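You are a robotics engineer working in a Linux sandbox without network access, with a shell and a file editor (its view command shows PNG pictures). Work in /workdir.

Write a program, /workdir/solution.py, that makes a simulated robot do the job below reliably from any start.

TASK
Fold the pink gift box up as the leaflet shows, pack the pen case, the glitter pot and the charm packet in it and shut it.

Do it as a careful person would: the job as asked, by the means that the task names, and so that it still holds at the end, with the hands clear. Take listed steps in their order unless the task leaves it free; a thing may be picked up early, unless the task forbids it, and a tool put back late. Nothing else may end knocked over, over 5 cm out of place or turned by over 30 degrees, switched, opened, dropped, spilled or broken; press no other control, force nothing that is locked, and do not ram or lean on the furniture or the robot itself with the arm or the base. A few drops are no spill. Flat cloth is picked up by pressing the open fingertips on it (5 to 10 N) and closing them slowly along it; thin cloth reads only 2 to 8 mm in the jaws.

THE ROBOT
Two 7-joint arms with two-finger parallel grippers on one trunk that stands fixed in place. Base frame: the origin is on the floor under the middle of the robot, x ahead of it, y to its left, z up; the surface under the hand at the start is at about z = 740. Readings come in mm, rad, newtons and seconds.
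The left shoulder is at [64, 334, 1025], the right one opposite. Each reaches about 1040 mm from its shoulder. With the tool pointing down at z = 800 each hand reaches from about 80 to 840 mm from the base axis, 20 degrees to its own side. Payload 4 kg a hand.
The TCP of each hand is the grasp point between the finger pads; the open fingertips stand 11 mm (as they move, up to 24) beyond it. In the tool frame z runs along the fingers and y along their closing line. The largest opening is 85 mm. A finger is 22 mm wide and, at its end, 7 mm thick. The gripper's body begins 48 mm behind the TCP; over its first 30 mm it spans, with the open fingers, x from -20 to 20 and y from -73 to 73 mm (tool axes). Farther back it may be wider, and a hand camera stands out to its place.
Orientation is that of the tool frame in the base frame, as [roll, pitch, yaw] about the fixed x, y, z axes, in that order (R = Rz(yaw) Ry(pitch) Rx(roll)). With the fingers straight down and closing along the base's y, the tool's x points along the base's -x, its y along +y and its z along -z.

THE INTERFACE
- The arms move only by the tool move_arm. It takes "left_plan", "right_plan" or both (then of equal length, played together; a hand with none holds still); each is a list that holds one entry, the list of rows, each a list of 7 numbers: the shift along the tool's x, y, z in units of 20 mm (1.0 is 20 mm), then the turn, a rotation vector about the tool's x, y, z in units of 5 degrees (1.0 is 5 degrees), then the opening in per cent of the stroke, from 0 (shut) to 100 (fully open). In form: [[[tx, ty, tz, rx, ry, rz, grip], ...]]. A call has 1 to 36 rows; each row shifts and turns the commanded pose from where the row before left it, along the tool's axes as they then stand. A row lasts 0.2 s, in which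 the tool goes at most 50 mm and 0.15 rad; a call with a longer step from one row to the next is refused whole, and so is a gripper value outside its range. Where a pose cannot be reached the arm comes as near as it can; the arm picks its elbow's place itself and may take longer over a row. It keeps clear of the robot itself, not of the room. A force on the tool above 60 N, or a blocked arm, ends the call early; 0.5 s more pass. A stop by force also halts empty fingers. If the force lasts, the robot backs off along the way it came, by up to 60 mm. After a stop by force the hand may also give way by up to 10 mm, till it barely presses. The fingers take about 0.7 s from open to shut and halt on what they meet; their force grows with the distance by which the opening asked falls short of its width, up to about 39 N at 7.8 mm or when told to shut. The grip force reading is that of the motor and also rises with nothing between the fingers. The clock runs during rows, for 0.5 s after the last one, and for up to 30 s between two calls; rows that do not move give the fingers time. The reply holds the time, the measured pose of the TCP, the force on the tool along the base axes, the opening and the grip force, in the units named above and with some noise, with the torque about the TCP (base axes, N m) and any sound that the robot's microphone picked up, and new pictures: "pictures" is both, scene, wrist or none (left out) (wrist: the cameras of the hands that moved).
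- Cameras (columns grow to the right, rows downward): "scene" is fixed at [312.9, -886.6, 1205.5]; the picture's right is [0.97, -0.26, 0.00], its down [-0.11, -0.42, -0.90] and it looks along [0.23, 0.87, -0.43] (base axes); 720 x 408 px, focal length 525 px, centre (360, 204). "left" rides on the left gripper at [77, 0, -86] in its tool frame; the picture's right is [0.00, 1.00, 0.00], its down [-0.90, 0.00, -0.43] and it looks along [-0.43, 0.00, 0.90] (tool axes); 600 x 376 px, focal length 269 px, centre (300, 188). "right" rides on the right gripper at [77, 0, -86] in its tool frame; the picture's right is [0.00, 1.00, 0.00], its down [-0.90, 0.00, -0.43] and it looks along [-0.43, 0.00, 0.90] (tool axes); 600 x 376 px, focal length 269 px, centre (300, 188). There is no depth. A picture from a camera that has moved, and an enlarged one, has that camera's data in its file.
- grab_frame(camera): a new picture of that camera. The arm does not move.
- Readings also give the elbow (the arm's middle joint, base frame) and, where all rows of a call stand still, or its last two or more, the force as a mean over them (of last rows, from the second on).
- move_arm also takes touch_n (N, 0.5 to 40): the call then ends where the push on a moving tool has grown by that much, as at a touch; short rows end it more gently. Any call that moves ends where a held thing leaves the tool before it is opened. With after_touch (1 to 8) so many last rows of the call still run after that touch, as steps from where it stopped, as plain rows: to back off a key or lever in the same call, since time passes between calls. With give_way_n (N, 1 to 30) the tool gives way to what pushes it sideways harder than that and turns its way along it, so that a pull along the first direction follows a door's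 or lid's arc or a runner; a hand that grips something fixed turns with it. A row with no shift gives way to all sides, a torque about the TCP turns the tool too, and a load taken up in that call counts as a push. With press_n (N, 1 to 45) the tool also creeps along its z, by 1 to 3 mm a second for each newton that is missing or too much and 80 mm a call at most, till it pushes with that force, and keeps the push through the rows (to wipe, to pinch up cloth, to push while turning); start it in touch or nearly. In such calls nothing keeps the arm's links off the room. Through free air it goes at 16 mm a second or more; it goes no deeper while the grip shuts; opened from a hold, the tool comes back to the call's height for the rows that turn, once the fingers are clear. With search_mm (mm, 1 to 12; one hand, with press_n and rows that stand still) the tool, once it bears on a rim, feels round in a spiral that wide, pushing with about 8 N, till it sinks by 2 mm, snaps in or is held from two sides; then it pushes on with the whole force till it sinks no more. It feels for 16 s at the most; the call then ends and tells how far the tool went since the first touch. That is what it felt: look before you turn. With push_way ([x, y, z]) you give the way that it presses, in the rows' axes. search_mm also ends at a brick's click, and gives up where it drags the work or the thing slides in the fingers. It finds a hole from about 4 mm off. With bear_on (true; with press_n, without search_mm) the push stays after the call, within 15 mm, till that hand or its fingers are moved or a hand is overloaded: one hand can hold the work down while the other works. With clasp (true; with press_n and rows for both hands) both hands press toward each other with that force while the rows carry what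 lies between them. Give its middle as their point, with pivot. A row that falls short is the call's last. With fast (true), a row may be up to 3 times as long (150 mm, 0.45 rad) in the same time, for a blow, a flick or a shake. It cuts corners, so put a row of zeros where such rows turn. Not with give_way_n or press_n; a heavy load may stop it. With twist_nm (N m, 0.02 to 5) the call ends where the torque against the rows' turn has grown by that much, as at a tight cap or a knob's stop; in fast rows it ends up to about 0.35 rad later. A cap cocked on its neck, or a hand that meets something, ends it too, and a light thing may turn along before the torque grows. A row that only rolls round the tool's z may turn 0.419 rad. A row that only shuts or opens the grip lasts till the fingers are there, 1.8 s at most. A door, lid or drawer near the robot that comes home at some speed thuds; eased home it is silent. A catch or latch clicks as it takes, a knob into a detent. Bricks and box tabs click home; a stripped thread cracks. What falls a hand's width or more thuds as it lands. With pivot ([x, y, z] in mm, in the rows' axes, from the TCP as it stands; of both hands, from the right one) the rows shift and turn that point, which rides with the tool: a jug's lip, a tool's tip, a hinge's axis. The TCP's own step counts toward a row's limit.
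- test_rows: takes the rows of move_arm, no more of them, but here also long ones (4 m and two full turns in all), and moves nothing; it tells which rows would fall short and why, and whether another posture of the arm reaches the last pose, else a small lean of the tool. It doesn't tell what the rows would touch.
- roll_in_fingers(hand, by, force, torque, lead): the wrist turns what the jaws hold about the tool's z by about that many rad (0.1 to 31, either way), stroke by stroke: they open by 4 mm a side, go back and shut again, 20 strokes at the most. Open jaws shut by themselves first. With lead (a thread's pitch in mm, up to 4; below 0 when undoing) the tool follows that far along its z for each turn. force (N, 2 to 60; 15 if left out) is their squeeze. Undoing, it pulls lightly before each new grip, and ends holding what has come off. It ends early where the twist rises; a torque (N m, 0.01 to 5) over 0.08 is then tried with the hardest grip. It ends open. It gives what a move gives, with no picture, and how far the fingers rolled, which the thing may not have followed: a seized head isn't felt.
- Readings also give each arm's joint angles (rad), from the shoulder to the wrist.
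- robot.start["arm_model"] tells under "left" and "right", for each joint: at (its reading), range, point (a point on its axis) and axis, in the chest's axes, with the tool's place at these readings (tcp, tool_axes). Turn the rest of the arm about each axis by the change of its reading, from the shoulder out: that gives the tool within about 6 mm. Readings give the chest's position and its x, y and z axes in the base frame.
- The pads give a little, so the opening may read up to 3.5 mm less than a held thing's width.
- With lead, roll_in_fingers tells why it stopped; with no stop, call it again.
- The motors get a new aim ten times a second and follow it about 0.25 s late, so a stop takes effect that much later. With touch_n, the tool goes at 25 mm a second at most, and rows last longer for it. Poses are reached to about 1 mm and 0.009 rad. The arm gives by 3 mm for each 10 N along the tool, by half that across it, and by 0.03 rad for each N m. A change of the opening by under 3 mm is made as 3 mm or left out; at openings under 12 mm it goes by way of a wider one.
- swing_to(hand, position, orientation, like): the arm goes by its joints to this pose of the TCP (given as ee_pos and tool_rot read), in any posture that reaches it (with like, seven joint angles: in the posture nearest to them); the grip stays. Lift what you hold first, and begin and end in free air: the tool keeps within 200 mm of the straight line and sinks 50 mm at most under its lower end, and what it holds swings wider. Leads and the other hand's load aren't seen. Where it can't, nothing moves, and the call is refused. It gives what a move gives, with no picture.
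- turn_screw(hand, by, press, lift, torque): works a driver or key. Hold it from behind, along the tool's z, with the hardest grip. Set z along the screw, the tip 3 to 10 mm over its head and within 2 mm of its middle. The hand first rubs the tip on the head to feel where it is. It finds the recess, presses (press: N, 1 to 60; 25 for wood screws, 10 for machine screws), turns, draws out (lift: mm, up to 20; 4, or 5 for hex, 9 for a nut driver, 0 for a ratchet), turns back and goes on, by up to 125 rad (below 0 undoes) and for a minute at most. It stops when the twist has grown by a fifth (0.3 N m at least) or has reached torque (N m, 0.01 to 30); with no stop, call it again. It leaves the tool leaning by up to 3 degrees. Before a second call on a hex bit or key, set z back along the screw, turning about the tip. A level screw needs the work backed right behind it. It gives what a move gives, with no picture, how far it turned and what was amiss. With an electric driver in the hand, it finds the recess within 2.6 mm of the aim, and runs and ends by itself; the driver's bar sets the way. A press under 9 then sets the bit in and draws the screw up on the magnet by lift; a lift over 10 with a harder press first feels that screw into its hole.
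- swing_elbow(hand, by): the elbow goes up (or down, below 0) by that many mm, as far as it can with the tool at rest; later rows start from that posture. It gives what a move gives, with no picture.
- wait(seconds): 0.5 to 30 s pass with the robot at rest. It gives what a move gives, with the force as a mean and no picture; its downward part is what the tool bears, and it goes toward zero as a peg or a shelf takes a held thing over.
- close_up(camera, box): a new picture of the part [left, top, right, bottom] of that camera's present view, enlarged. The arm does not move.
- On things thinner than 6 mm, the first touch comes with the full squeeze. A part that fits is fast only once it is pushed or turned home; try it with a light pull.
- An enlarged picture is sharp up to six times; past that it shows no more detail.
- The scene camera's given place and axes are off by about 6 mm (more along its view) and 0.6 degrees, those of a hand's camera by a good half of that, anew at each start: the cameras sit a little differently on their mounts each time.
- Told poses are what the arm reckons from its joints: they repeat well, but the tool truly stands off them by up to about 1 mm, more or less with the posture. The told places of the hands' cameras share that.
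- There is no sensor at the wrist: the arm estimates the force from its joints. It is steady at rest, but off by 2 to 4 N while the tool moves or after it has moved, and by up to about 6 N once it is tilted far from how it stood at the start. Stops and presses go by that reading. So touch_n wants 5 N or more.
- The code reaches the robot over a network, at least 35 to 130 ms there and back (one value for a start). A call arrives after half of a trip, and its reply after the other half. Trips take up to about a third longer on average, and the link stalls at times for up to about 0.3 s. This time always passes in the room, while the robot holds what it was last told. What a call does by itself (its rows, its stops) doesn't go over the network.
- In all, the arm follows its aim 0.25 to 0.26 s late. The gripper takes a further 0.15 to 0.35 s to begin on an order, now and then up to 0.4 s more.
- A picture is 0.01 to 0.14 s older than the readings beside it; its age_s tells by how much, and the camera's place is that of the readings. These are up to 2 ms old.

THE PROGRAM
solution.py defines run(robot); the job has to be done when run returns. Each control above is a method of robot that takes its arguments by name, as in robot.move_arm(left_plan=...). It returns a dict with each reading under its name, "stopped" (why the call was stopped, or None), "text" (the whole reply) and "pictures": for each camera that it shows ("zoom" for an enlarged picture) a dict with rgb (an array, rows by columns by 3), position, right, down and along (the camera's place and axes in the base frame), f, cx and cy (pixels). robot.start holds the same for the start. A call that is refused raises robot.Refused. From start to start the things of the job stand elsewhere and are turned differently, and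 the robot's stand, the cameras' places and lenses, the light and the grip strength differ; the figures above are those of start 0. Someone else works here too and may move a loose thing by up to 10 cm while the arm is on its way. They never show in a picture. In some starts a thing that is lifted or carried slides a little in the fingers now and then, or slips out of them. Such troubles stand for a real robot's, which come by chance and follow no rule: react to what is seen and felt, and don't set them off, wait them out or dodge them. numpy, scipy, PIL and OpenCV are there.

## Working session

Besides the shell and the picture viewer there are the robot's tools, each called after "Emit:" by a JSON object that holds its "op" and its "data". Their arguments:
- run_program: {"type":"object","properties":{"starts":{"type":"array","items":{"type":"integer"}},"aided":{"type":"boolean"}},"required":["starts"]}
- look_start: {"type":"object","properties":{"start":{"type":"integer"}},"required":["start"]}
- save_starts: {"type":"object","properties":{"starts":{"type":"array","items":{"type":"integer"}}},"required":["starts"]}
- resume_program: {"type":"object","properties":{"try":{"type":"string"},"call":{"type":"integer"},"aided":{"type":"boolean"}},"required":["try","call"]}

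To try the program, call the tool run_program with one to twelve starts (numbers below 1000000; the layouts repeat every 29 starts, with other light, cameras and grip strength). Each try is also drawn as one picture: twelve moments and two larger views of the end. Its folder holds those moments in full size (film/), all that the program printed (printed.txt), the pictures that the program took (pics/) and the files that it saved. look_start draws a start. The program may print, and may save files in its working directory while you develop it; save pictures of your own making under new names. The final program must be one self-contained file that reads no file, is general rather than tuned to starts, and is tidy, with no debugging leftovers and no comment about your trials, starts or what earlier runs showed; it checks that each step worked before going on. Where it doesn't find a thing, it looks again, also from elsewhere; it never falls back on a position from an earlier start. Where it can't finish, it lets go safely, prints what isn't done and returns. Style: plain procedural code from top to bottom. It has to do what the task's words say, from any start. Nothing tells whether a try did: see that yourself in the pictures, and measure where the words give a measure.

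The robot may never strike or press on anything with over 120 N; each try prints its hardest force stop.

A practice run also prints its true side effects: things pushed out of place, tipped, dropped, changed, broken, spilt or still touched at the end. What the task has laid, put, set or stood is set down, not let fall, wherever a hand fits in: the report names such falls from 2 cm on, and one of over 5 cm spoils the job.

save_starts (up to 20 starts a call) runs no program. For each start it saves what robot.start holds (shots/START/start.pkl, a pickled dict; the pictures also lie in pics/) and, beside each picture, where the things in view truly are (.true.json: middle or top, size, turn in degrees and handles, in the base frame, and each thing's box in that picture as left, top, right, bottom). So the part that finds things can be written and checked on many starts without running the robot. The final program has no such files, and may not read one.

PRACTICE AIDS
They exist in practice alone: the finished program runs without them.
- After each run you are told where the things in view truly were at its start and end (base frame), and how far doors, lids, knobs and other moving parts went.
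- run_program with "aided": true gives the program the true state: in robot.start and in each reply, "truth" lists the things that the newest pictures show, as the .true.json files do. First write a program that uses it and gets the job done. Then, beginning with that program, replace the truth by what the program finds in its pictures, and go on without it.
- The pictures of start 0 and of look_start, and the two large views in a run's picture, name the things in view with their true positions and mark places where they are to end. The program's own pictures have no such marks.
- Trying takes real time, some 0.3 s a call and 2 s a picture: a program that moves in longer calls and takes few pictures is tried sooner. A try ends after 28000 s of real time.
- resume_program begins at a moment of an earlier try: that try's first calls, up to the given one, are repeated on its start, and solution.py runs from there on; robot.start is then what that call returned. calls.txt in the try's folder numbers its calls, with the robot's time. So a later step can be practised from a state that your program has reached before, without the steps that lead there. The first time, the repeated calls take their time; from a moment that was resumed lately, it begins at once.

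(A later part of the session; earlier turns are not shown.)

Emit:
{"op": "run_program", "data": {"starts": [72,117,188,123,154,174,91,147,157,99,122,100], "aided": true}}

```text
start 72: the program ran to its end; ended at 1077 s after 444 calls; force stops 0; side effects: none; picture: runs/061_start72/film.png
truly, at the start (base frame, mm): pink gift box middle [401.0, 5.0, 741.0], turned -100.0 degrees; pen case middle [432.0, 288.0, 749.0], turned -160.0 degrees; pink gift box inside top [402.0, 5.0, 743.0], turned -100.0 degrees; glitter pot middle [368.0, -254.0, 750.0], turned -70.0 degrees; charm packet middle [469.0, -225.0, 749.0], turned -103.0 degrees; pink gift box left back ear middle [520.0, 101.0, 741.0], turned to 0.0 degrees (shut 90.0, open 0.0); pink gift box left side middle [421.0, 119.0, 741.0], turned to 0.0 degrees (shut 90.0, open 0.0); pink gift box left lid wing middle [616.0, 73.0, 741.0], turned to 0.0 degrees (shut 90.0, open 0.0); pink gift box left front ear middle [321.0, 137.0, 741.0], turned to -0.0 degrees (shut 90.0, open 0.0); pink gift box back wall middle [500.0, -13.0, 741.0], turned to -0.0 degrees (shut 90.0, open 0.0); pink gift box right back ear middle [478.0, -127.0, 741.0], turned to 0.0 degrees (shut 90.0, open 0.0); pink gift box right side middle [380.0, -109.0, 741.0], turned to 0.0 degrees (shut 90.0, open 0.0); pink gift box lid middle [594.0, -30.0, 741.0], turned to 0.0 degrees (shut 90.0, open 0.0); pink gift box front wall middle [301.0, 23.0, 741.0], turned to -0.0 degrees (shut 90.0, open 0.0); pink gift box right lid wing middle [578.0, -134.0, 741.0], turned to 0.0 degrees (shut 90.0, open 0.0); pink gift box right front ear middle [279.0, -90.0, 741.0], turned to -0.0 degrees (shut 90.0, open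 0.0)
truly, at the end (base frame, mm): pink gift box left lid wing middle [380.0, 90.0, 769.0], turned to 93.3 degrees (shut 90.0, open 0.0); pink gift box right lid wing middle [380.0, -82.0, 769.0], turned to 90.1 degrees (shut 90.0, open 0.0); pink gift box left side middle [375.0, 96.0, 766.0], turned to 90.8 degrees (shut 90.0, open 0.0); pink gift box right side middle [375.0, -87.0, 766.0], turned to 90.9 degrees (shut 90.0, open 0.0); pink gift box lid middle [382.0, 4.0, 787.0], turned to 94.2 degrees (shut 90.0, open 0.0); pink gift box wall top middle [302.0, 5.0, 789.0], turned to 92.0 degrees (shut 90.0, open 0.0); pink gift box lid flap middle [310.0, 4.0, 766.0], turned to 85.4 degrees (shut 90.0, open 0.0); pink gift box inner wall middle [305.0, 4.0, 766.0], turned to 87.1 degrees (shut 90.0, open 0.0); pink gift box front wall middle [298.0, 5.0, 766.0], turned to 89.4 degrees (shut 90.0, open 0.0); pink gift box back wall middle [453.0, 4.0, 766.0], turned to 87.5 degrees (shut 90.0, open 0.0)
truly, parts that move: pink gift box left back ear turns from 90 (shut) to 0 (open) degrees: 0 at the start, -78.5 to 159 on the way, 89.5 at the end; pink gift box left side turns from 90 (shut) to 0 (open) degrees: 0 at the start, -0.1 to 160.8 on the way, 90.8 at the end; pink gift box left lid wing turns from 90 (shut) to 0 (open) degrees: 0 at the start, 0 to 156.9 on the way, 93.3 at the end; pink gift box left front ear turns from 90 (shut) to 0 (open) degrees: -0 at the start, -78.6 to 160.2 on the way, 89.6 at the end; pink gift box back wall turns from 90 (shut) to 0 (open) degrees: -0 at the start, -0.7 to 90.6 on the way, 87.5 at the end; pink gift box right back ear turns from 90 (shut) to 0 (open) degrees: 0 at the start, -78.5 to 158.3 on the way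, 89.5 at the end; pink gift box right side turns from 90 (shut) to 0 (open) degrees: 0 at the start, -0.1 to 160.8 on the way, 90.9 at the end; pink gift box lid turns from 90 (shut) to 0 (open) degrees: 0 at the start, -6.1 to 94.2 on the way, 94.2 at the end

start 117: the program ran to its end; ended at 1580 s after 607 calls; force stops 1, the hardest at 63 N; side effects: none; picture: runs/061_start117/film.png
truly, at the start (base frame, mm): pink gift box middle [554.0, -119.0, 741.0], turned -126.0 degrees; pen case middle [566.0, 242.0, 749.0], turned 111.0 degrees; pink gift box inside top [556.0, -120.0, 743.0], turned -126.0 degrees; glitter pot middle [425.0, -336.0, 750.0], turned -88.0 degrees; charm packet middle [525.0, -341.0, 749.0], turned -82.0 degrees; pink gift box inner wall middle [429.0, -28.0, 741.0], turned to 0.0 degrees (shut 90.0, open 0.0); pink gift box wall top middle [450.0, -44.0, 741.0], turned to -0.0 degrees (shut 90.0, open 0.0); pink gift box front wall middle [473.0, -60.0, 741.0], turned to -0.0 degrees (shut 90.0, open 0.0); pink gift box right side middle [487.0, -213.0, 741.0], turned to 0.0 degrees (shut 90.0, open 0.0); pink gift box right back ear middle [568.0, -271.0, 741.0], turned to 0.0 degrees (shut 90.0, open 0.0); pink gift box left front ear middle [539.0, 35.0, 741.0], turned to -0.0 degrees (shut 90.0, open 0.0); pink gift box right front ear middle [404.0, -153.0, 741.0], turned to -0.0 degrees (shut 90.0, open 0.0); pink gift box right lid wing middle [655.0, -321.0, 741.0], turned to 0.0 degrees (shut 90.0, open 0.0); pink gift box back wall middle [636.0, -178.0, 741.0], turned to -0.0 degrees (shut 90.0, open 0.0); pink gift box left side middle [622.0, -25.0, 741.0], turned to 0.0 degrees (shut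 90.0, open 0.0); pink gift box lid middle [714.0, -234.0, 741.0], turned to 0.0 degrees (shut 90.0, open 0.0)
truly, at the end (base frame, mm): pink gift box middle [429.0, -140.0, 741.0], turned -96.0 degrees; pen case middle [422.0, -150.0, 752.0], turned 2.0 degrees; pink gift box inside top [431.0, -140.0, 743.0], turned -96.0 degrees; glitter pot middle [382.0, -149.0, 753.0], turned -139.0 degrees; charm packet middle [380.0, -198.0, 752.0], turned -96.0 degrees; pink gift box lid flap middle [598.0, -158.0, 918.0], turned to 10.5 degrees (shut 90.0, open 0.0); pink gift box right lid wing middle [546.0, -239.0, 840.0], turned to 93.7 degrees (shut 90.0, open 0.0); pink gift box left lid wing middle [564.0, -65.0, 840.0], turned to 84.5 degrees (shut 90.0, open 0.0); pink gift box lid middle [571.0, -155.0, 831.0], turned to 43.5 degrees (shut 90.0, open 0.0); pink gift box right back ear middle [494.0, -211.0, 765.0], turned to 92.5 degrees (shut 90.0, open 0.0); pink gift box left back ear middle [508.0, -83.0, 766.0], turned to 91.4 degrees (shut 90.0, open 0.0); pink gift box back wall middle [527.0, -150.0, 753.0], turned to 27.1 degrees (shut 90.0, open 0.0); pink gift box left side middle [438.0, -49.0, 766.0], turned to 89.1 degrees (shut 90.0, open 0.0); pink gift box right side middle [420.0, -231.0, 766.0], turned to 91.3 degrees (shut 90.0, open 0.0); pink gift box wall top middle [356.0, -133.0, 790.0], turned to 88.3 degrees (shut 90.0, open 0.0); pink gift box inner wall middle [360.0, -133.0, 766.0], turned to 90.8 degrees (shut 90.0, open 0.0)
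truly, parts that move: pink gift box inner wall turns from 90 (shut) to 0 (open) degrees: 0 at the start, 0 to 109.8 on the way, 90.8 at the end; pink gift box wall top turns from 90 (shut) to 0 (open) degrees: -0 at the start, -0 to 97.8 on the way, 88.3 at the end; pink gift box front wall turns from 90 (shut) to 0 (open) degrees: -0 at the start, -0 to 91.3 on the way, 89.4 at the end; pink gift box right side turns from 90 (shut) to 0 (open) degrees: 0 at the start, -0.2 to 160.7 on the way, 91.3 at the end; pink gift box right back ear turns from 90 (shut) to 0 (open) degrees: 0 at the start, -78.3 to 157.7 on the way, 92.5 at the end; pink gift box left front ear turns from 90 (shut) to 0 (open) degrees: -0 at the start, -76.1 to 171.8 on the way, 89.6 at the end; pink gift box right front ear turns from 90 (shut) to 0 (open) degrees: -0 at the start, -78.4 to 162.1 on the way, 89.6 at the end; pink gift box right lid wing turns from 90 (shut) to 0 (open) degrees: 0 at the start, 0 to 157.2 on the way, 93.7 at the end

start 188: the program ran to its end; ended at 1093 s after 472 calls; force stops 0; side effects: none; picture: runs/061_start188/film.png
truly, at the start (base frame, mm): pink gift box middle [401.0, 5.0, 741.0], turned -100.0 degrees; pen case middle [432.0, 288.0, 749.0], turned -160.0 degrees; pink gift box inside top [402.0, 5.0, 743.0], turned -100.0 degrees; glitter pot middle [368.0, -254.0, 750.0], turned -70.0 degrees; charm packet middle [469.0, -225.0, 749.0], turned -103.0 degrees; pink gift box left back ear middle [520.0, 101.0, 741.0], turned to 0.0 degrees (shut 90.0, open 0.0); pink gift box left side middle [421.0, 119.0, 741.0], turned to 0.0 degrees (shut 90.0, open 0.0); pink gift box left lid wing middle [616.0, 73.0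, 741.0], turned to 0.0 degrees (shut 90.0, open 0.0); pink gift box back wall middle [500.0, -13.0, 741.0], turned to -0.0 degrees (shut 90.0, open 0.0); pink gift box left front ear middle [321.0, 137.0, 741.0], turned to -0.0 degrees (shut 90.0, open 0.0); pink gift box right back ear middle [478.0, -127.0, 741.0], turned to 0.0 degrees (shut 90.0, open 0.0); pink gift box right side middle [380.0, -109.0, 741.0], turned to 0.0 degrees (shut 90.0, open 0.0); pink gift box lid middle [594.0, -30.0, 741.0], turned to 0.0 degrees (shut 90.0, open 0.0); pink gift box right lid wing middle [578.0, -134.0, 741.0], turned to 0.0 degrees (shut 90.0, open 0.0); pink gift box right front ear middle [279.0, -90.0, 741.0], turned to -0.0 degrees (shut 90.0, open 0.0); pink gift box front wall middle [301.0, 23.0, 741.0], turned to -0.0 degrees (shut 90.0, open 0.0)
truly, at the end (base frame, mm): pink gift box middle [378.0, 7.0, 741.0], turned -90.0 degrees; pink gift box left lid wing middle [383.0, 93.0, 769.0], turned to 93.1 degrees (shut 90.0, open 0.0); pink gift box right lid wing middle [382.0, -80.0, 768.0], turned to 90.0 degrees (shut 90.0, open 0.0); pink gift box left side middle [378.0, 98.0, 766.0], turned to 91.0 degrees (shut 90.0, open 0.0); pink gift box right side middle [377.0, -83.0, 766.0], turned to 91.4 degrees (shut 90.0, open 0.0); pink gift box lid middle [385.0, 7.0, 787.0], turned to 94.5 degrees (shut 90.0, open 0.0); pink gift box wall top middle [304.0, 8.0, 789.0], turned to 91.7 degrees (shut 90.0, open 0.0); pink gift box inner wall middle [308.0, 8.0, 766.0], turned to 87.5 degrees (shut 90.0, open 0.0); pink gift box back wall middle [455.0, 7.0, 766.0], turned to 87.5 degrees (shut 90.0, open 0.0); pink gift box front wall middle [301.0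, 8.0, 766.0], turned to 89.4 degrees (shut 90.0, open 0.0)
truly, parts that move: pink gift box left back ear turns from 90 (shut) to 0 (open) degrees: 0 at the start, -78.7 to 157.9 on the way, 89.5 at the end; pink gift box left side turns from 90 (shut) to 0 (open) degrees: 0 at the start, -0.1 to 160.9 on the way, 91 at the end; pink gift box left lid wing turns from 90 (shut) to 0 (open) degrees: 0 at the start, 0 to 156.3 on the way, 93.1 at the end; pink gift box back wall turns from 90 (shut) to 0 (open) degrees: -0 at the start, -0.3 to 90.6 on the way, 87.5 at the end; pink gift box left front ear turns from 90 (shut) to 0 (open) degrees: -0 at the start, -78.8 to 160.2 on the way, 89.6 at the end; pink gift box right back ear turns from 90 (shut) to 0 (open) degrees: 0 at the start, -78.2 to 158.3 on the way, 89.9 at the end; pink gift box right side turns from 90 (shut) to 0 (open) degrees: 0 at the start, -0.1 to 160.7 on the way, 91.4 at the end; pink gift box lid turns from 90 (shut) to 0 (open) degrees: 0 at the start, -5.1 to 94.5 on the way, 94.5 at the end

start 123: the program ran to its end; ended at 1104 s after 457 calls; force stops 0; side effects: none; picture: runs/061_start123/film.png
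truly, at the start (base frame, mm): pink gift box middle [502.0, -21.0, 741.0], turned -121.0 degrees; pen case middle [375.0, 339.0, 749.0], turned 111.0 degrees; pink gift box inside top [503.0, -22.0, 743.0], turned -121.0 degrees; glitter pot middle [402.0, -235.0, 750.0], turned -114.0 degrees; charm packet middle [481.0, -255.0, 749.0], turned -58.0 degrees; pink gift box left front ear middle [473.0, 131.0, 741.0], turned to -0.0 degrees (shut 90.0, open 0.0); pink gift box left side middle [561.0, 79.0, 741.0], turned to 0.0 degrees (shut 90.0, open 0.0); pink gift box right back ear middle [529.0, -171.0, 741.0], turned to 0.0 degrees (shut 90.0, open 0.0); pink gift box front wall middle [415.0, 30.0, 741.0], turned to -0.0 degrees (shut 90.0, open 0.0); pink gift box wall top middle [392.0, 44.0, 741.0], turned to -0.0 degrees (shut 90.0, open 0.0); pink gift box inner wall middle [369.0, 58.0, 741.0], turned to 0.0 degrees (shut 90.0, open 0.0); pink gift box right side middle [443.0, -120.0, 741.0], turned to 0.0 degrees (shut 90.0, open 0.0); pink gift box right lid wing middle [620.0, -213.0, 741.0], turned to 0.0 degrees (shut 90.0, open 0.0); pink gift box left back ear middle [647.0, 27.0, 741.0], turned to 0.0 degrees (shut 90.0, open 0.0); pink gift box back wall middle [589.0, -72.0, 741.0], turned to -0.0 degrees (shut 90.0, open 0.0); pink gift box right front ear middle [355.0, -68.0, 741.0], turned to -0.0 degrees (shut 90.0, open 0.0)
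truly, at the end (base frame, mm): pink gift box right lid wing middle [417.0, -56.0, 769.0], turned to 90.0 degrees (shut 90.0, open 0.0); pink gift box left lid wing middle [416.0, 117.0, 769.0], turned to 93.0 degrees (shut 90.0, open 0.0); pink gift box right side middle [413.0, -60.0, 766.0], turned to 91.0 degrees (shut 90.0, open 0.0); pink gift box left side middle [411.0, 122.0, 766.0], turned to 91.4 degrees (shut 90.0, open 0.0); pink gift box lid middle [419.0, 31.0, 788.0], turned to 94.0 degrees (shut 90.0, open 0.0); pink gift box wall top middle [338.0, 30.0, 789.0], turned to 92.6 degrees (shut 90.0, open 0.0); pink gift box lid flap middle [347.0, 30.0, 766.0], turned to 85.7 degrees (shut 90.0, open 0.0); pink gift box inner wall middle [342.0, 30.0, 766.0], turned to 86.5 degrees (shut 90.0, open 0.0); pink gift box front wall middle [335.0, 30.0, 766.0], turned to 89.4 degrees (shut 90.0, open 0.0); pink gift box back wall middle [490.0, 31.0, 766.0], turned to 87.5 degrees (shut 90.0, open 0.0)
truly, parts that move: pink gift box left front ear turns from 90 (shut) to 0 (open) degrees: -0 at the start, -78.3 to 161.4 on the way, 89.6 at the end; pink gift box left side turns from 90 (shut) to 0 (open) degrees: 0 at the start, -0.1 to 160.7 on the way, 91.4 at the end; pink gift box right back ear turns from 90 (shut) to 0 (open) degrees: 0 at the start, -78.6 to 158.7 on the way, 89.9 at the end; pink gift box front wall turns from 90 (shut) to 0 (open) degrees: -0 at the start, -0 to 91 on the way, 89.4 at the end; pink gift box wall top turns from 90 (shut) to 0 (open) degrees: -0 at the start, -0 to 98 on the way, 92.6 at the end; pink gift box inner wall turns from 90 (shut) to 0 (open) degrees: 0 at the start, -0.1 to 108.5 on the way, 86.5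 at the end; pink gift box right side turns from 90 (shut) to 0 (open) degrees: 0 at the start, -0.1 to 160.8 on the way, 91 at the end; pink gift box right lid wing turns from 90 (shut) to 0 (open) degrees: 0 at the start, 0 to 157.4 on the way, 90 at the end

start 154: the program ran to its end; ended at 1080 s after 446 calls; force stops 0; side effects: none; picture: runs/061_start154/film.png
truly, at the start (base frame, mm): pink gift box middle [450.0, 100.0, 741.0], turned -55.0 degrees; pen case middle [421.0, 348.0, 749.0], turned -72.0 degrees; pink gift box inside top [452.0, 101.0, 743.0], turned -55.0 degrees; glitter pot middle [417.0, -193.0, 750.0], turned -94.0 degrees; charm packet middle [542.0, -189.0, 749.0], turned -79.0 degrees; pink gift box right front ear middle [434.0, -54.0, 741.0], turned to -0.0 degrees (shut 90.0, open 0.0); pink gift box right side middle [518.0, 5.0, 741.0], turned to 0.0 degrees (shut 90.0, open 0.0); pink gift box left back ear middle [465.0, 252.0, 741.0], turned to 0.0 degrees (shut 90.0, open 0.0); pink gift box left lid wing middle [552.0, 301.0, 741.0], turned to 0.0 degrees (shut 90.0, open 0.0); pink gift box back wall middle [532.0, 158.0, 741.0], turned to -0.0 degrees (shut 90.0, open 0.0); pink gift box left side middle [383.0, 194.0, 741.0], turned to 0.0 degrees (shut 90.0, open 0.0); pink gift box lid middle [610.0, 214.0, 741.0], turned to 0.0 degrees (shut 90.0, open 0.0); pink gift box right back ear middle [599.0, 64.0, 741.0], turned to 0.0 degrees (shut 90.0, open 0.0); pink gift box front wall middle [368.0, 41.0, 741.0], turned to -0.0 degrees (shut 90.0, open 0.0); pink gift box wall top middle [346.0, 25.0, 741.0], turned to -0.0 degrees (shut 90.0, open 0.0); pink gift box inner wall middle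 [324.0, 10.0, 741.0], turned to -0.0 degrees (shut 90.0, open 0.0)
truly, at the end (base frame, mm): pink gift box right lid wing middle [408.0, 15.0, 769.0], turned to 90.6 degrees (shut 90.0, open 0.0); pink gift box left lid wing middle [405.0, 187.0, 769.0], turned to 93.6 degrees (shut 90.0, open 0.0); pink gift box right side middle [403.0, 10.0, 766.0], turned to 91.0 degrees (shut 90.0, open 0.0); pink gift box left side middle [400.0, 192.0, 766.0], turned to 91.4 degrees (shut 90.0, open 0.0); pink gift box lid middle [409.0, 102.0, 787.0], turned to 94.4 degrees (shut 90.0, open 0.0); pink gift box wall top middle [328.0, 100.0, 789.0], turned to 91.6 degrees (shut 90.0, open 0.0); pink gift box lid flap middle [337.0, 100.0, 765.0], turned to 85.2 degrees (shut 90.0, open 0.0); pink gift box inner wall middle [332.0, 100.0, 766.0], turned to 87.6 degrees (shut 90.0, open 0.0); pink gift box front wall middle [325.0, 100.0, 766.0], turned to 89.4 degrees (shut 90.0, open 0.0); pink gift box back wall middle [479.0, 103.0, 766.0], turned to 87.5 degrees (shut 90.0, open 0.0)
truly, parts that move: pink gift box right front ear turns from 90 (shut) to 0 (open) degrees: -0 at the start, -77.4 to 159.3 on the way, 89.6 at the end; pink gift box right side turns from 90 (shut) to 0 (open) degrees: 0 at the start, -0.2 to 160.4 on the way, 91 at the end; pink gift box left back ear turns from 90 (shut) to 0 (open) degrees: 0 at the start, -78 to 160.1 on the way, 90.2 at the end; pink gift box left lid wing turns from 90 (shut) to 0 (open) degrees: 0 at the start, 0 to 157.1 on the way, 93.6 at the end; pink gift box back wall turns from 90 (shut) to 0 (open) degrees: -0 at the start, -0.6 to 90.6 on the way, 87.5 at the end; pink gift box left side turns from 90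 (shut) to 0 (open) degrees: 0 at the start, -0.2 to 160.6 on the way, 91.4 at the end; pink gift box lid turns from 90 (shut) to 0 (open) degrees: 0 at the start, -1.6 to 94.4 on the way, 94.4 at the end; pink gift box right back ear turns from 90 (shut) to 0 (open) degrees: 0 at the start, -77.3 to 156.6 on the way, 90.3 at the end

start 174: the program ran to its end; ended at 1055 s after 443 calls; force stops 0; side effects: none; picture: runs/061_start174/film.png
truly, at the start (base frame, mm): pink gift box middle [453.0, -145.0, 741.0], turned -104.0 degrees; pen case middle [521.0, 144.0, 749.0], turned -24.0 degrees; pink gift box inside top [455.0, -145.0, 743.0], turned -104.0 degrees; glitter pot middle [384.0, -390.0, 750.0], turned -68.0 degrees; charm packet middle [494.0, -411.0, 749.0], turned -113.0 degrees; pink gift box right back ear middle [522.0, -282.0, 741.0], turned to 0.0 degrees (shut 90.0, open 0.0); pink gift box right lid wing middle [620.0, -296.0, 741.0], turned to 0.0 degrees (shut 90.0, open 0.0); pink gift box left back ear middle [579.0, -58.0, 741.0], turned to 0.0 degrees (shut 90.0, open 0.0); pink gift box left side middle [482.0, -33.0, 741.0], turned to 0.0 degrees (shut 90.0, open 0.0); pink gift box right side middle [424.0, -257.0, 741.0], turned to 0.0 degrees (shut 90.0, open 0.0); pink gift box left lid wing middle [672.0, -92.0, 741.0], turned to 0.0 degrees (shut 90.0, open 0.0); pink gift box back wall middle [551.0, -170.0, 741.0], turned to -0.0 degrees (shut 90.0, open 0.0); pink gift box left front ear middle [382.0, -8.0, 741.0], turned to -0.0 degrees (shut 90.0, open 0.0); folded purple t-shirt middle [780.0, -579.0, 771.0], turned -89.0 degrees; folded purple t-shirt middle [790.0, -575.0, 750.0], turned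 -91.0 degrees; pink gift box lid middle [643.0, -194.0, 741.0], turned to 0.0 degrees (shut 90.0, open 0.0)
truly, at the end (base frame, mm): pink gift box right lid wing middle [420.0, -231.0, 769.0], turned to 93.6 degrees (shut 90.0, open 0.0); pink gift box left lid wing middle [421.0, -59.0, 768.0], turned to 89.9 degrees (shut 90.0, open 0.0); pink gift box right side middle [415.0, -237.0, 766.0], turned to 91.4 degrees (shut 90.0, open 0.0); pink gift box left side middle [416.0, -55.0, 766.0], turned to 91.4 degrees (shut 90.0, open 0.0); pink gift box lid middle [423.0, -146.0, 787.0], turned to 94.5 degrees (shut 90.0, open 0.0); pink gift box wall top middle [342.0, -145.0, 789.0], turned to 91.9 degrees (shut 90.0, open 0.0); pink gift box lid flap middle [350.0, -145.0, 765.0], turned to 85.2 degrees (shut 90.0, open 0.0); pink gift box inner wall middle [346.0, -145.0, 766.0], turned to 87.3 degrees (shut 90.0, open 0.0); pink gift box back wall middle [493.0, -146.0, 766.0], turned to 87.6 degrees (shut 90.0, open 0.0); pink gift box front wall middle [339.0, -145.0, 766.0], turned to 89.4 degrees (shut 90.0, open 0.0)
truly, parts that move: pink gift box right back ear turns from 90 (shut) to 0 (open) degrees: 0 at the start, -78.8 to 159.6 on the way, 90.8 at the end; pink gift box right lid wing turns from 90 (shut) to 0 (open) degrees: 0 at the start, 0 to 157.1 on the way, 93.6 at the end; pink gift box left back ear turns from 90 (shut) to 0 (open) degrees: 0 at the start, -77.8 to 157.5 on the way, 90.5 at the end; pink gift box left side turns from 90 (shut) to 0 (open) degrees: 0 at the start, -0.1 to 160.6 on the way, 91.4 at the end; pink gift box right side turns from 90 (shut) to 0 (open) degrees: 0 at the start, -0.1 to 160.9 on the way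, 91.4 at the end; pink gift box left lid wing turns from 90 (shut) to 0 (open) degrees: 0 at the start, 0 to 156.7 on the way, 89.9 at the end; pink gift box back wall turns from 90 (shut) to 0 (open) degrees: -0 at the start, -0.2 to 90.6 on the way, 87.6 at the end; pink gift box left front ear turns from 90 (shut) to 0 (open) degrees: -0 at the start, -77.8 to 160.8 on the way, 89.6 at the end

start 91: the program ran to its end; ended at 1117 s after 473 calls; force stops 0; side effects: none; picture: runs/061_start91/film.png
truly, at the start (base frame, mm): pink gift box middle [472.0, 29.0, 741.0], turned -73.0 degrees; pen case middle [482.0, 355.0, 749.0], turned -17.0 degrees; pink gift box inside top [473.0, 29.0, 743.0], turned -73.0 degrees; glitter pot middle [391.0, -180.0, 750.0], turned -102.0 degrees; charm packet middle [504.0, -225.0, 749.0], turned -102.0 degrees; pink gift box right side middle [505.0, -82.0, 741.0], turned to 0.0 degrees (shut 90.0, open 0.0); pink gift box right front ear middle [407.0, -111.0, 741.0], turned to -0.0 degrees (shut 90.0, open 0.0); pink gift box right back ear middle [601.0, -53.0, 741.0], turned to 0.0 degrees (shut 90.0, open 0.0); pink gift box left side middle [438.0, 140.0, 741.0], turned to 0.0 degrees (shut 90.0, open 0.0); pink gift box left front ear middle [340.0, 110.0, 741.0], turned to -0.0 degrees (shut 90.0, open 0.0); pink gift box left back ear middle [534.0, 168.0, 741.0], turned to 0.0 degrees (shut 90.0, open 0.0); pink gift box front wall middle [375.0, 0.0, 741.0], turned to -0.0 degrees (shut 90.0, open 0.0); pink gift box wall top middle [349.0, -8.0, 741.0], turned to -0.0 degrees (shut 90.0, open 0.0); pink gift box back wall middle [568.0, 58.0, 741.0], turned to -0.0 degrees (shut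 90.0, open 0.0); pink gift box right lid wing middle [693.0, -14.0, 741.0], turned to 0.0 degrees (shut 90.0, open 0.0); pink gift box inner wall middle [323.0, -16.0, 741.0], turned to 0.0 degrees (shut 90.0, open 0.0)
truly, at the end (base frame, mm): pink gift box left lid wing middle [418.0, 125.0, 768.0], turned to 93.7 degrees (shut 90.0, open 0.0); pink gift box right lid wing middle [421.0, -48.0, 768.0], turned to 90.5 degrees (shut 90.0, open 0.0); pink gift box left side middle [413.0, 130.0, 766.0], turned to 91.0 degrees (shut 90.0, open 0.0); pink gift box right side middle [416.0, -52.0, 766.0], turned to 91.4 degrees (shut 90.0, open 0.0); pink gift box lid middle [422.0, 39.0, 787.0], turned to 94.7 degrees (shut 90.0, open 0.0); pink gift box wall top middle [341.0, 38.0, 789.0], turned to 91.9 degrees (shut 90.0, open 0.0); pink gift box inner wall middle [345.0, 38.0, 766.0], turned to 87.3 degrees (shut 90.0, open 0.0); pink gift box lid flap middle [350.0, 38.0, 764.0], turned to 84.9 degrees (shut 90.0, open 0.0); pink gift box back wall middle [492.0, 40.0, 766.0], turned to 87.5 degrees (shut 90.0, open 0.0); pink gift box front wall middle [338.0, 38.0, 766.0], turned to 89.4 degrees (shut 90.0, open 0.0)
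truly, parts that move: pink gift box right side turns from 90 (shut) to 0 (open) degrees: 0 at the start, -0.1 to 160.8 on the way, 91.4 at the end; pink gift box right front ear turns from 90 (shut) to 0 (open) degrees: -0 at the start, -78.4 to 166.4 on the way, 89.6 at the end; pink gift box right back ear turns from 90 (shut) to 0 (open) degrees: 0 at the start, -78.4 to 156.4 on the way, 89.6 at the end; pink gift box left side turns from 90 (shut) to 0 (open) degrees: 0 at the start, -0.1 to 160.8 on the way, 91 at the end; pink gift box left front ear turns from 90 (shut) to 0 (open) degrees: -0 at the start, -78.6 to 161 on the way, 89.6 at the end; pink gift box left back ear turns from 90 (shut) to 0 (open) degrees: 0 at the start, -78.5 to 158.5 on the way, 89.5 at the end; pink gift box front wall turns from 90 (shut) to 0 (open) degrees: -0 at the start, -0 to 91.3 on the way, 89.4 at the end; pink gift box wall top turns from 90 (shut) to 0 (open) degrees: -0 at the start, -0 to 97.7 on the way, 91.9 at the end

start 147: the program ran to its end; ended at 1053 s after 442 calls; force stops 0; side effects: none; picture: runs/061_start147/film.png
truly, at the start (base frame, mm): pink gift box middle [547.0, -166.0, 741.0], turned -60.0 degrees; pen case middle [506.0, 144.0, 749.0], turned -78.0 degrees; pink gift box inside top [548.0, -165.0, 743.0], turned -60.0 degrees; glitter pot middle [423.0, -399.0, 750.0], turned -92.0 degrees; charm packet middle [538.0, -403.0, 749.0], turned -88.0 degrees; pink gift box right front ear middle [516.0, -318.0, 741.0], turned to -0.0 degrees (shut 90.0, open 0.0); pink gift box right side middle [605.0, -266.0, 741.0], turned to 0.0 degrees (shut 90.0, open 0.0); pink gift box inner wall middle [412.0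, -244.0, 741.0], turned to 0.0 degrees (shut 90.0, open 0.0); pink gift box left side middle [489.0, -66.0, 741.0], turned to 0.0 degrees (shut 90.0, open 0.0); pink gift box left front ear middle [400.0, -118.0, 741.0], turned to -0.0 degrees (shut 90.0, open 0.0); pink gift box wall top middle [436.0, -230.0, 741.0], turned to -0.0 degrees (shut 90.0, open 0.0); pink gift box front wall middle [460.0, -217.0, 741.0], turned to -0.0 degrees (shut 90.0, open 0.0); pink gift box left back ear middle [576.0, -16.0, 741.0], turned to 0.0 degrees (shut 90.0, open 0.0); pink gift box right back ear middle [691.0, -216.0, 741.0], turned to 0.0 degrees (shut 90.0, open 0.0); pink gift box left lid wing middle [667.0, 25.0, 741.0], turned to 0.0 degrees (shut 90.0, open 0.0); pink gift box back wall middle [634.0, -116.0, 741.0], turned to -0.0 degrees (shut 90.0, open 0.0)
truly, at the end (base frame, mm): pink gift box middle [415.0, -166.0, 741.0], turned -91.0 degrees; pink gift box right lid wing middle [419.0, -252.0, 769.0], turned to 92.7 degrees (shut 90.0, open 0.0); pink gift box left lid wing middle [421.0, -79.0, 769.0], turned to 90.5 degrees (shut 90.0, open 0.0); pink gift box right side middle [414.0, -257.0, 766.0], turned to 91.4 degrees (shut 90.0, open 0.0); pink gift box left side middle [417.0, -75.0, 766.0], turned to 90.9 degrees (shut 90.0, open 0.0); pink gift box lid middle [423.0, -166.0, 787.0], turned to 94.5 degrees (shut 90.0, open 0.0); pink gift box wall top middle [342.0, -165.0, 789.0], turned to 91.5 degrees (shut 90.0, open 0.0); pink gift box lid flap middle [350.0, -165.0, 765.0], turned to 85.2 degrees (shut 90.0, open 0.0); pink gift box inner wall middle [346.0, -165.0, 766.0], turned to 87.7 degrees (shut 90.0, open 0.0); pink gift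 box back wall middle [493.0, -167.0, 766.0], turned to 87.5 degrees (shut 90.0, open 0.0); pink gift box front wall middle [339.0, -165.0, 766.0], turned to 89.4 degrees (shut 90.0, open 0.0)
truly, parts that move: pink gift box right front ear turns from 90 (shut) to 0 (open) degrees: -0 at the start, -78.1 to 162.9 on the way, 89.6 at the end; pink gift box right side turns from 90 (shut) to 0 (open) degrees: 0 at the start, -0.2 to 160.7 on the way, 91.4 at the end; pink gift box inner wall turns from 90 (shut) to 0 (open) degrees: 0 at the start, 0 to 109.5 on the way, 87.7 at the end; pink gift box left side turns from 90 (shut) to 0 (open) degrees: 0 at the start, -0.2 to 160.3 on the way, 90.9 at the end; pink gift box left front ear turns from 90 (shut) to 0 (open) degrees: -0 at the start, -77 to 159.7 on the way, 89.6 at the end; pink gift box wall top turns from 90 (shut) to 0 (open) degrees: -0 at the start, -0 to 97.9 on the way, 91.5 at the end; pink gift box front wall turns from 90 (shut) to 0 (open) degrees: -0 at the start, -0 to 91.1 on the way, 89.4 at the end; pink gift box left back ear turns from 90 (shut) to 0 (open) degrees: 0 at the start, -77 to 158 on the way, 89.5 at the end

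start 157: the program ran to its end; ended at 1129 s after 483 calls; force stops 0; side effects: none; picture: runs/061_start157/film.png
truly, at the start (base frame, mm): pink gift box middle [439.0, -52.0, 741.0], turned -94.0 degrees; pen case middle [464.0, 223.0, 749.0], turned -73.0 degrees; pink gift box inside top [441.0, -52.0, 743.0], turned -94.0 degrees; glitter pot middle [401.0, -352.0, 750.0], turned -89.0 degrees; charm packet middle [472.0, -328.0, 749.0], turned -71.0 degrees; pink gift box left back ear middle [547.0, 56.0, 741.0], turned to 0.0 degrees (shut 90.0, open 0.0); pink gift box left side middle [448.0, 63.0, 741.0], turned to 0.0 degrees (shut 90.0, open 0.0); pink gift box left lid wing middle [646.0, 38.0, 741.0], turned to 0.0 degrees (shut 90.0, open 0.0); pink gift box back wall middle [540.0, -60.0, 741.0], turned to -0.0 degrees (shut 90.0, open 0.0); pink gift box left front ear middle [345.0, 70.0, 741.0], turned to -0.0 degrees (shut 90.0, open 0.0); pink gift box lid middle [635.0, -67.0, 741.0], turned to 0.0 degrees (shut 90.0, open 0.0); pink gift box front wall middle [339.0, -45.0, 741.0], turned to -0.0 degrees (shut 90.0, open 0.0); pink gift box lid flap middle [726.0, -73.0, 741.0], turned to 0.0 degrees (shut 90.0, open 0.0); pink gift box wall top middle [311.0, -43.0, 741.0], turned to -0.0 degrees (shut 90.0, open 0.0); pink gift box right side middle [431.0, -168.0, 741.0], turned to 0.0 degrees (shut 90.0, open 0.0); pink gift box right back ear middle [531.0, -175.0, 741.0], turned to 0.0 degrees (shut 90.0, open 0.0)
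truly, at the end (base frame, mm): pink gift box middle [411.0, -52.0, 741.0], turned -90.0 degrees; pink gift box left lid wing middle [415.0, 35.0, 777.0], turned to 90.0 degrees (shut 90.0, open 0.0); pink gift box right lid wing middle [414.0, -138.0, 777.0], turned to 92.8 degrees (shut 90.0, open 0.0); pink gift box lid middle [419.0, -52.0, 795.0], turned to 88.7 degrees (shut 90.0, open 0.0); pink gift box left side middle [411.0, 39.0, 766.0], turned to 91.4 degrees (shut 90.0, open 0.0); pink gift box right side middle [411.0, -143.0, 766.0], turned to 91.3 degrees (shut 90.0, open 0.0); pink gift box wall top middle [337.0, -51.0, 789.0], turned to 91.9 degrees (shut 90.0, open 0.0); pink gift box lid flap middle [346.0, -51.0, 781.0], turned to 89.8 degrees (shut 90.0, open 0.0); pink gift box inner wall middle [341.0, -51.0, 766.0], turned to 87.3 degrees (shut 90.0, open 0.0); pink gift box front wall middle [334.0, -51.0, 766.0], turned to 89.4 degrees (shut 90.0, open 0.0); pink gift box back wall middle [489.0, -52.0, 766.0], turned to 87.0 degrees (shut 90.0, open 0.0)
truly, parts that move: pink gift box left back ear turns from 90 (shut) to 0 (open) degrees: 0 at the start, -78.5 to 158.7 on the way, 89.5 at the end; pink gift box left side turns from 90 (shut) to 0 (open) degrees: 0 at the start, 0 to 160.8 on the way, 91.4 at the end; pink gift box left lid wing turns from 90 (shut) to 0 (open) degrees: 0 at the start, 0 to 157 on the way, 90 at the end; pink gift box back wall turns from 90 (shut) to 0 (open) degrees: -0 at the start, -0.2 to 90.6 on the way, 87 at the end; pink gift box left front ear turns from 90 (shut) to 0 (open) degrees: -0 at the start, -78.5 to 167.2 on the way, 89.6 at the end; pink gift box lid turns from 90 (shut) to 0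 (open) degrees: 0 at the start, -4.9 to 89.9 on the way, 88.7 at the end; pink gift box front wall turns from 90 (shut) to 0 (open) degrees: -0 at the start, -0 to 91.3 on the way, 89.4 at the end; pink gift box lid flap turns from 90 (shut) to 0 (open) degrees: 0 at the start, 0 to 96.7 on the way, 89.8 at the end

start 99: the program ran to its end; ended at 1055 s after 439 calls; force stops 0; side effects: none; picture: runs/061_start99/film.png
truly, at the start (base frame, mm): pink gift box middle [439.0, -52.0, 741.0], turned -94.0 degrees; pen case middle [464.0, 223.0, 749.0], turned -73.0 degrees; pink gift box inside top [441.0, -53.0, 743.0], turned -94.0 degrees; glitter pot middle [400.0, -352.0, 750.0], turned -90.0 degrees; charm packet middle [472.0, -329.0, 749.0], turned -71.0 degrees; pink gift box left back ear middle [547.0, 55.0, 741.0], turned to 0.0 degrees (shut 90.0, open 0.0); pink gift box left side middle [448.0, 63.0, 741.0], turned to 0.0 degrees (shut 90.0, open 0.0); pink gift box left lid wing middle [646.0, 38.0, 741.0], turned to 0.0 degrees (shut 90.0, open 0.0); pink gift box back wall middle [540.0, -60.0, 741.0], turned to -0.0 degrees (shut 90.0, open 0.0); pink gift box left front ear middle [345.0, 70.0, 741.0], turned to -0.0 degrees (shut 90.0, open 0.0); pink gift box lid middle [635.0, -67.0, 741.0], turned to 0.0 degrees (shut 90.0, open 0.0); pink gift box right back ear middle [530.0, -175.0, 741.0], turned to 0.0 degrees (shut 90.0, open 0.0); pink gift box right side middle [430.0, -168.0, 741.0], turned to 0.0 degrees (shut 90.0, open 0.0); pink gift box front wall middle [338.0, -45.0, 741.0], turned to -0.0 degrees (shut 90.0, open 0.0); pink gift box lid flap middle [725.0, -74.0, 741.0], turned to 0.0 degrees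 (shut 90.0, open 0.0); pink gift box right lid wing middle [630.0, -172.0, 741.0], turned to 0.0 degrees (shut 90.0, open 0.0)
truly, at the end (base frame, mm): pink gift box left lid wing middle [417.0, 35.0, 769.0], turned to 89.9 degrees (shut 90.0, open 0.0); pink gift box right lid wing middle [414.0, -138.0, 769.0], turned to 93.4 degrees (shut 90.0, open 0.0); pink gift box left side middle [412.0, 40.0, 766.0], turned to 90.9 degrees (shut 90.0, open 0.0); pink gift box right side middle [410.0, -142.0, 766.0], turned to 91.4 degrees (shut 90.0, open 0.0); pink gift box lid middle [418.0, -52.0, 787.0], turned to 94.3 degrees (shut 90.0, open 0.0); pink gift box wall top middle [337.0, -50.0, 789.0], turned to 91.9 degrees (shut 90.0, open 0.0); pink gift box lid flap middle [346.0, -51.0, 765.0], turned to 85.4 degrees (shut 90.0, open 0.0); pink gift box inner wall middle [341.0, -51.0, 766.0], turned to 87.3 degrees (shut 90.0, open 0.0); pink gift box front wall middle [334.0, -50.0, 766.0], turned to 89.4 degrees (shut 90.0, open 0.0); pink gift box back wall middle [489.0, -53.0, 766.0], turned to 87.5 degrees (shut 90.0, open 0.0)
truly, parts that move: pink gift box left back ear turns from 90 (shut) to 0 (open) degrees: 0 at the start, -77.9 to 159 on the way, 89.7 at the end; pink gift box left side turns from 90 (shut) to 0 (open) degrees: 0 at the start, 0 to 160.6 on the way, 90.9 at the end; pink gift box left lid wing turns from 90 (shut) to 0 (open) degrees: 0 at the start, 0 to 155.1 on the way, 89.9 at the end; pink gift box back wall turns from 90 (shut) to 0 (open) degrees: -0 at the start, -0.2 to 90.6 on the way, 87.5 at the end; pink gift box left front ear turns from 90 (shut) to 0 (open) degrees: -0 at the start, -77.9 to 159.1 on the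 way, 89.6 at the end; pink gift box lid turns from 90 (shut) to 0 (open) degrees: 0 at the start, -4.1 to 94.3 on the way, 94.3 at the end; pink gift box right back ear turns from 90 (shut) to 0 (open) degrees: 0 at the start, -78.7 to 158.5 on the way, 89.5 at the end; pink gift box right side turns from 90 (shut) to 0 (open) degrees: 0 at the start, 0 to 160.9 on the way, 91.4 at the end

start 122: the program ran to its end; ended at 1068 s after 440 calls; force stops 0; side effects: none; picture: runs/061_start122/film.png
truly, at the start (base frame, mm): pink gift box middle [594.0, 44.0, 741.0], turned -114.0 degrees; pen case middle [573.0, 338.0, 749.0], turned -44.0 degrees; pink gift box inside top [595.0, 43.0, 743.0], turned -114.0 degrees; glitter pot middle [467.0, -229.0, 750.0], turned -118.0 degrees; charm packet middle [594.0, -262.0, 749.0], turned -88.0 degrees; pink gift box inner wall middle [452.0, 106.0, 741.0], turned to 0.0 degrees (shut 90.0, open 0.0); pink gift box wall top middle [476.0, 95.0, 741.0], turned to -0.0 degrees (shut 90.0, open 0.0); pink gift box front wall middle [501.0, 84.0, 741.0], turned to -0.0 degrees (shut 90.0, open 0.0); pink gift box left front ear middle [546.0, 191.0, 741.0], turned to -0.0 degrees (shut 90.0, open 0.0); pink gift box right front ear middle [453.0, -21.0, 741.0], turned to -0.0 degrees (shut 90.0, open 0.0); pink gift box right side middle [547.0, -62.0, 741.0], turned to 0.0 degrees (shut 90.0, open 0.0); pink gift box left side middle [640.0, 150.0, 741.0], turned to 0.0 degrees (shut 90.0, open 0.0); pink gift box right back ear middle [639.0, -102.0, 741.0], turned to 0.0 degrees (shut 90.0, open 0.0); pink gift box back wall middle [686.0, 3.0, 741.0], turned to -0.0 degrees (shut 90.0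, open 0.0); pink gift box left back ear middle [732.0, 109.0, 741.0], turned to 0.0 degrees (shut 90.0, open 0.0); pink gift box right lid wing middle [734.0, -133.0, 741.0], turned to 0.0 degrees (shut 90.0, open 0.0)
truly, at the end (base frame, mm): pink gift box right lid wing middle [432.0, -44.0, 769.0], turned to 90.0 degrees (shut 90.0, open 0.0); pink gift box left lid wing middle [432.0, 129.0, 769.0], turned to 93.3 degrees (shut 90.0, open 0.0); pink gift box right side middle [427.0, -48.0, 766.0], turned to 91.4 degrees (shut 90.0, open 0.0); pink gift box left side middle [428.0, 134.0, 766.0], turned to 91.4 degrees (shut 90.0, open 0.0); pink gift box lid middle [435.0, 43.0, 788.0], turned to 94.1 degrees (shut 90.0, open 0.0); pink gift box wall top middle [354.0, 43.0, 789.0], turned to 91.3 degrees (shut 90.0, open 0.0); pink gift box inner wall middle [358.0, 43.0, 766.0], turned to 87.9 degrees (shut 90.0, open 0.0); pink gift box back wall middle [505.0, 43.0, 766.0], turned to 87.5 degrees (shut 90.0, open 0.0); pink gift box front wall middle [351.0, 43.0, 766.0], turned to 89.4 degrees (shut 90.0, open 0.0)
truly, parts that move: pink gift box inner wall turns from 90 (shut) to 0 (open) degrees: 0 at the start, 0 to 108.8 on the way, 87.9 at the end; pink gift box wall top turns from 90 (shut) to 0 (open) degrees: -0 at the start, -0 to 97.8 on the way, 91.3 at the end; pink gift box front wall turns from 90 (shut) to 0 (open) degrees: -0 at the start, -0 to 91.1 on the way, 89.4 at the end; pink gift box left front ear turns from 90 (shut) to 0 (open) degrees: -0 at the start, -77.5 to 160.7 on the way, 89.6 at the end; pink gift box right front ear turns from 90 (shut) to 0 (open) degrees: -0 at the start, -77.1 to 160.6 on the way, 89.6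 at the end; pink gift box right side turns from 90 (shut) to 0 (open) degrees: 0 at the start, -0.2 to 160.4 on the way, 91.4 at the end; pink gift box left side turns from 90 (shut) to 0 (open) degrees: 0 at the start, -0.2 to 160.5 on the way, 91.4 at the end; pink gift box right back ear turns from 90 (shut) to 0 (open) degrees: 0 at the start, -77.1 to 158.9 on the way, 90.3 at the end

start 100: the program ran to its end; ended at 1040 s after 437 calls; force stops 0; side effects: none; picture: runs/061_start100/film.png
truly, at the start (base frame, mm): pink gift box middle [433.0, 1.0, 741.0], turned -103.0 degrees; pen case middle [350.0, 359.0, 749.0], turned 175.0 degrees; pink gift box inside top [434.0, 0.0, 743.0], turned -103.0 degrees; glitter pot middle [336.0, -205.0, 750.0], turned -76.0 degrees; charm packet middle [428.0, -223.0, 749.0], turned -77.0 degrees; pink gift box left side middle [459.0, 113.0, 741.0], turned to 0.0 degrees (shut 90.0, open 0.0); pink gift box left back ear middle [557.0, 90.0, 741.0], turned to 0.0 degrees (shut 90.0, open 0.0); pink gift box left front ear middle [359.0, 137.0, 741.0], turned to -0.0 degrees (shut 90.0, open 0.0); pink gift box right back ear middle [504.0, -135.0, 741.0], turned to 0.0 degrees (shut 90.0, open 0.0); pink gift box right lid wing middle [603.0, -147.0, 741.0], turned to 0.0 degrees (shut 90.0, open 0.0); pink gift box left lid wing middle [651.0, 58.0, 741.0], turned to 0.0 degrees (shut 90.0, open 0.0); pink gift box right side middle [406.0, -112.0, 741.0], turned to 0.0 degrees (shut 90.0, open 0.0); pink gift box back wall middle [531.0, -22.0, 741.0], turned to -0.0 degrees (shut 90.0, open 0.0); pink gift box front wall middle [335.0, 24.0, 741.0], turned to -0.0 degrees (shut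 90.0, open 0.0); pink gift box lid middle [624.0, -44.0, 741.0], turned to 0.0 degrees (shut 90.0, open 0.0); pink gift box wall top middle [308.0, 30.0, 741.0], turned to -0.0 degrees (shut 90.0, open 0.0)
truly, at the end (base frame, mm): pink gift box right lid wing middle [411.0, -75.0, 769.0], turned to 90.3 degrees (shut 90.0, open 0.0); pink gift box left lid wing middle [411.0, 98.0, 769.0], turned to 93.0 degrees (shut 90.0, open 0.0); pink gift box right side middle [406.0, -79.0, 766.0], turned to 90.8 degrees (shut 90.0, open 0.0); pink gift box left side middle [406.0, 103.0, 766.0], turned to 91.4 degrees (shut 90.0, open 0.0); pink gift box lid middle [413.0, 12.0, 787.0], turned to 94.5 degrees (shut 90.0, open 0.0); pink gift box wall top middle [333.0, 12.0, 789.0], turned to 91.9 degrees (shut 90.0, open 0.0); pink gift box inner wall middle [336.0, 12.0, 766.0], turned to 87.2 degrees (shut 90.0, open 0.0); pink gift box back wall middle [484.0, 12.0, 766.0], turned to 87.5 degrees (shut 90.0, open 0.0); pink gift box front wall middle [329.0, 12.0, 766.0], turned to 89.4 degrees (shut 90.0, open 0.0)
truly, parts that move: pink gift box left side turns from 90 (shut) to 0 (open) degrees: 0 at the start, 0 to 160.9 on the way, 91.4 at the end; pink gift box left back ear turns from 90 (shut) to 0 (open) degrees: 0 at the start, -78.7 to 156.9 on the way, 89.5 at the end; pink gift box left front ear turns from 90 (shut) to 0 (open) degrees: -0 at the start, -78.8 to 172 on the way, 89.6 at the end; pink gift box right back ear turns from 90 (shut) to 0 (open) degrees: 0 at the start, -78.7 to 158.1 on the way, 89.6 at the end; pink gift box right lid wing turns from 90 (shut) to 0 (open) degrees: 0 at the start, 0 to 155.3 on the way, 90.3 at the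 end; pink gift box left lid wing turns from 90 (shut) to 0 (open) degrees: 0 at the start, 0 to 156.2 on the way, 93 at the end; pink gift box right side turns from 90 (shut) to 0 (open) degrees: 0 at the start, 0 to 160.8 on the way, 90.8 at the end; pink gift box back wall turns from 90 (shut) to 0 (open) degrees: -0 at the start, -0.2 to 90.6 on the way, 87.5 at the end
```

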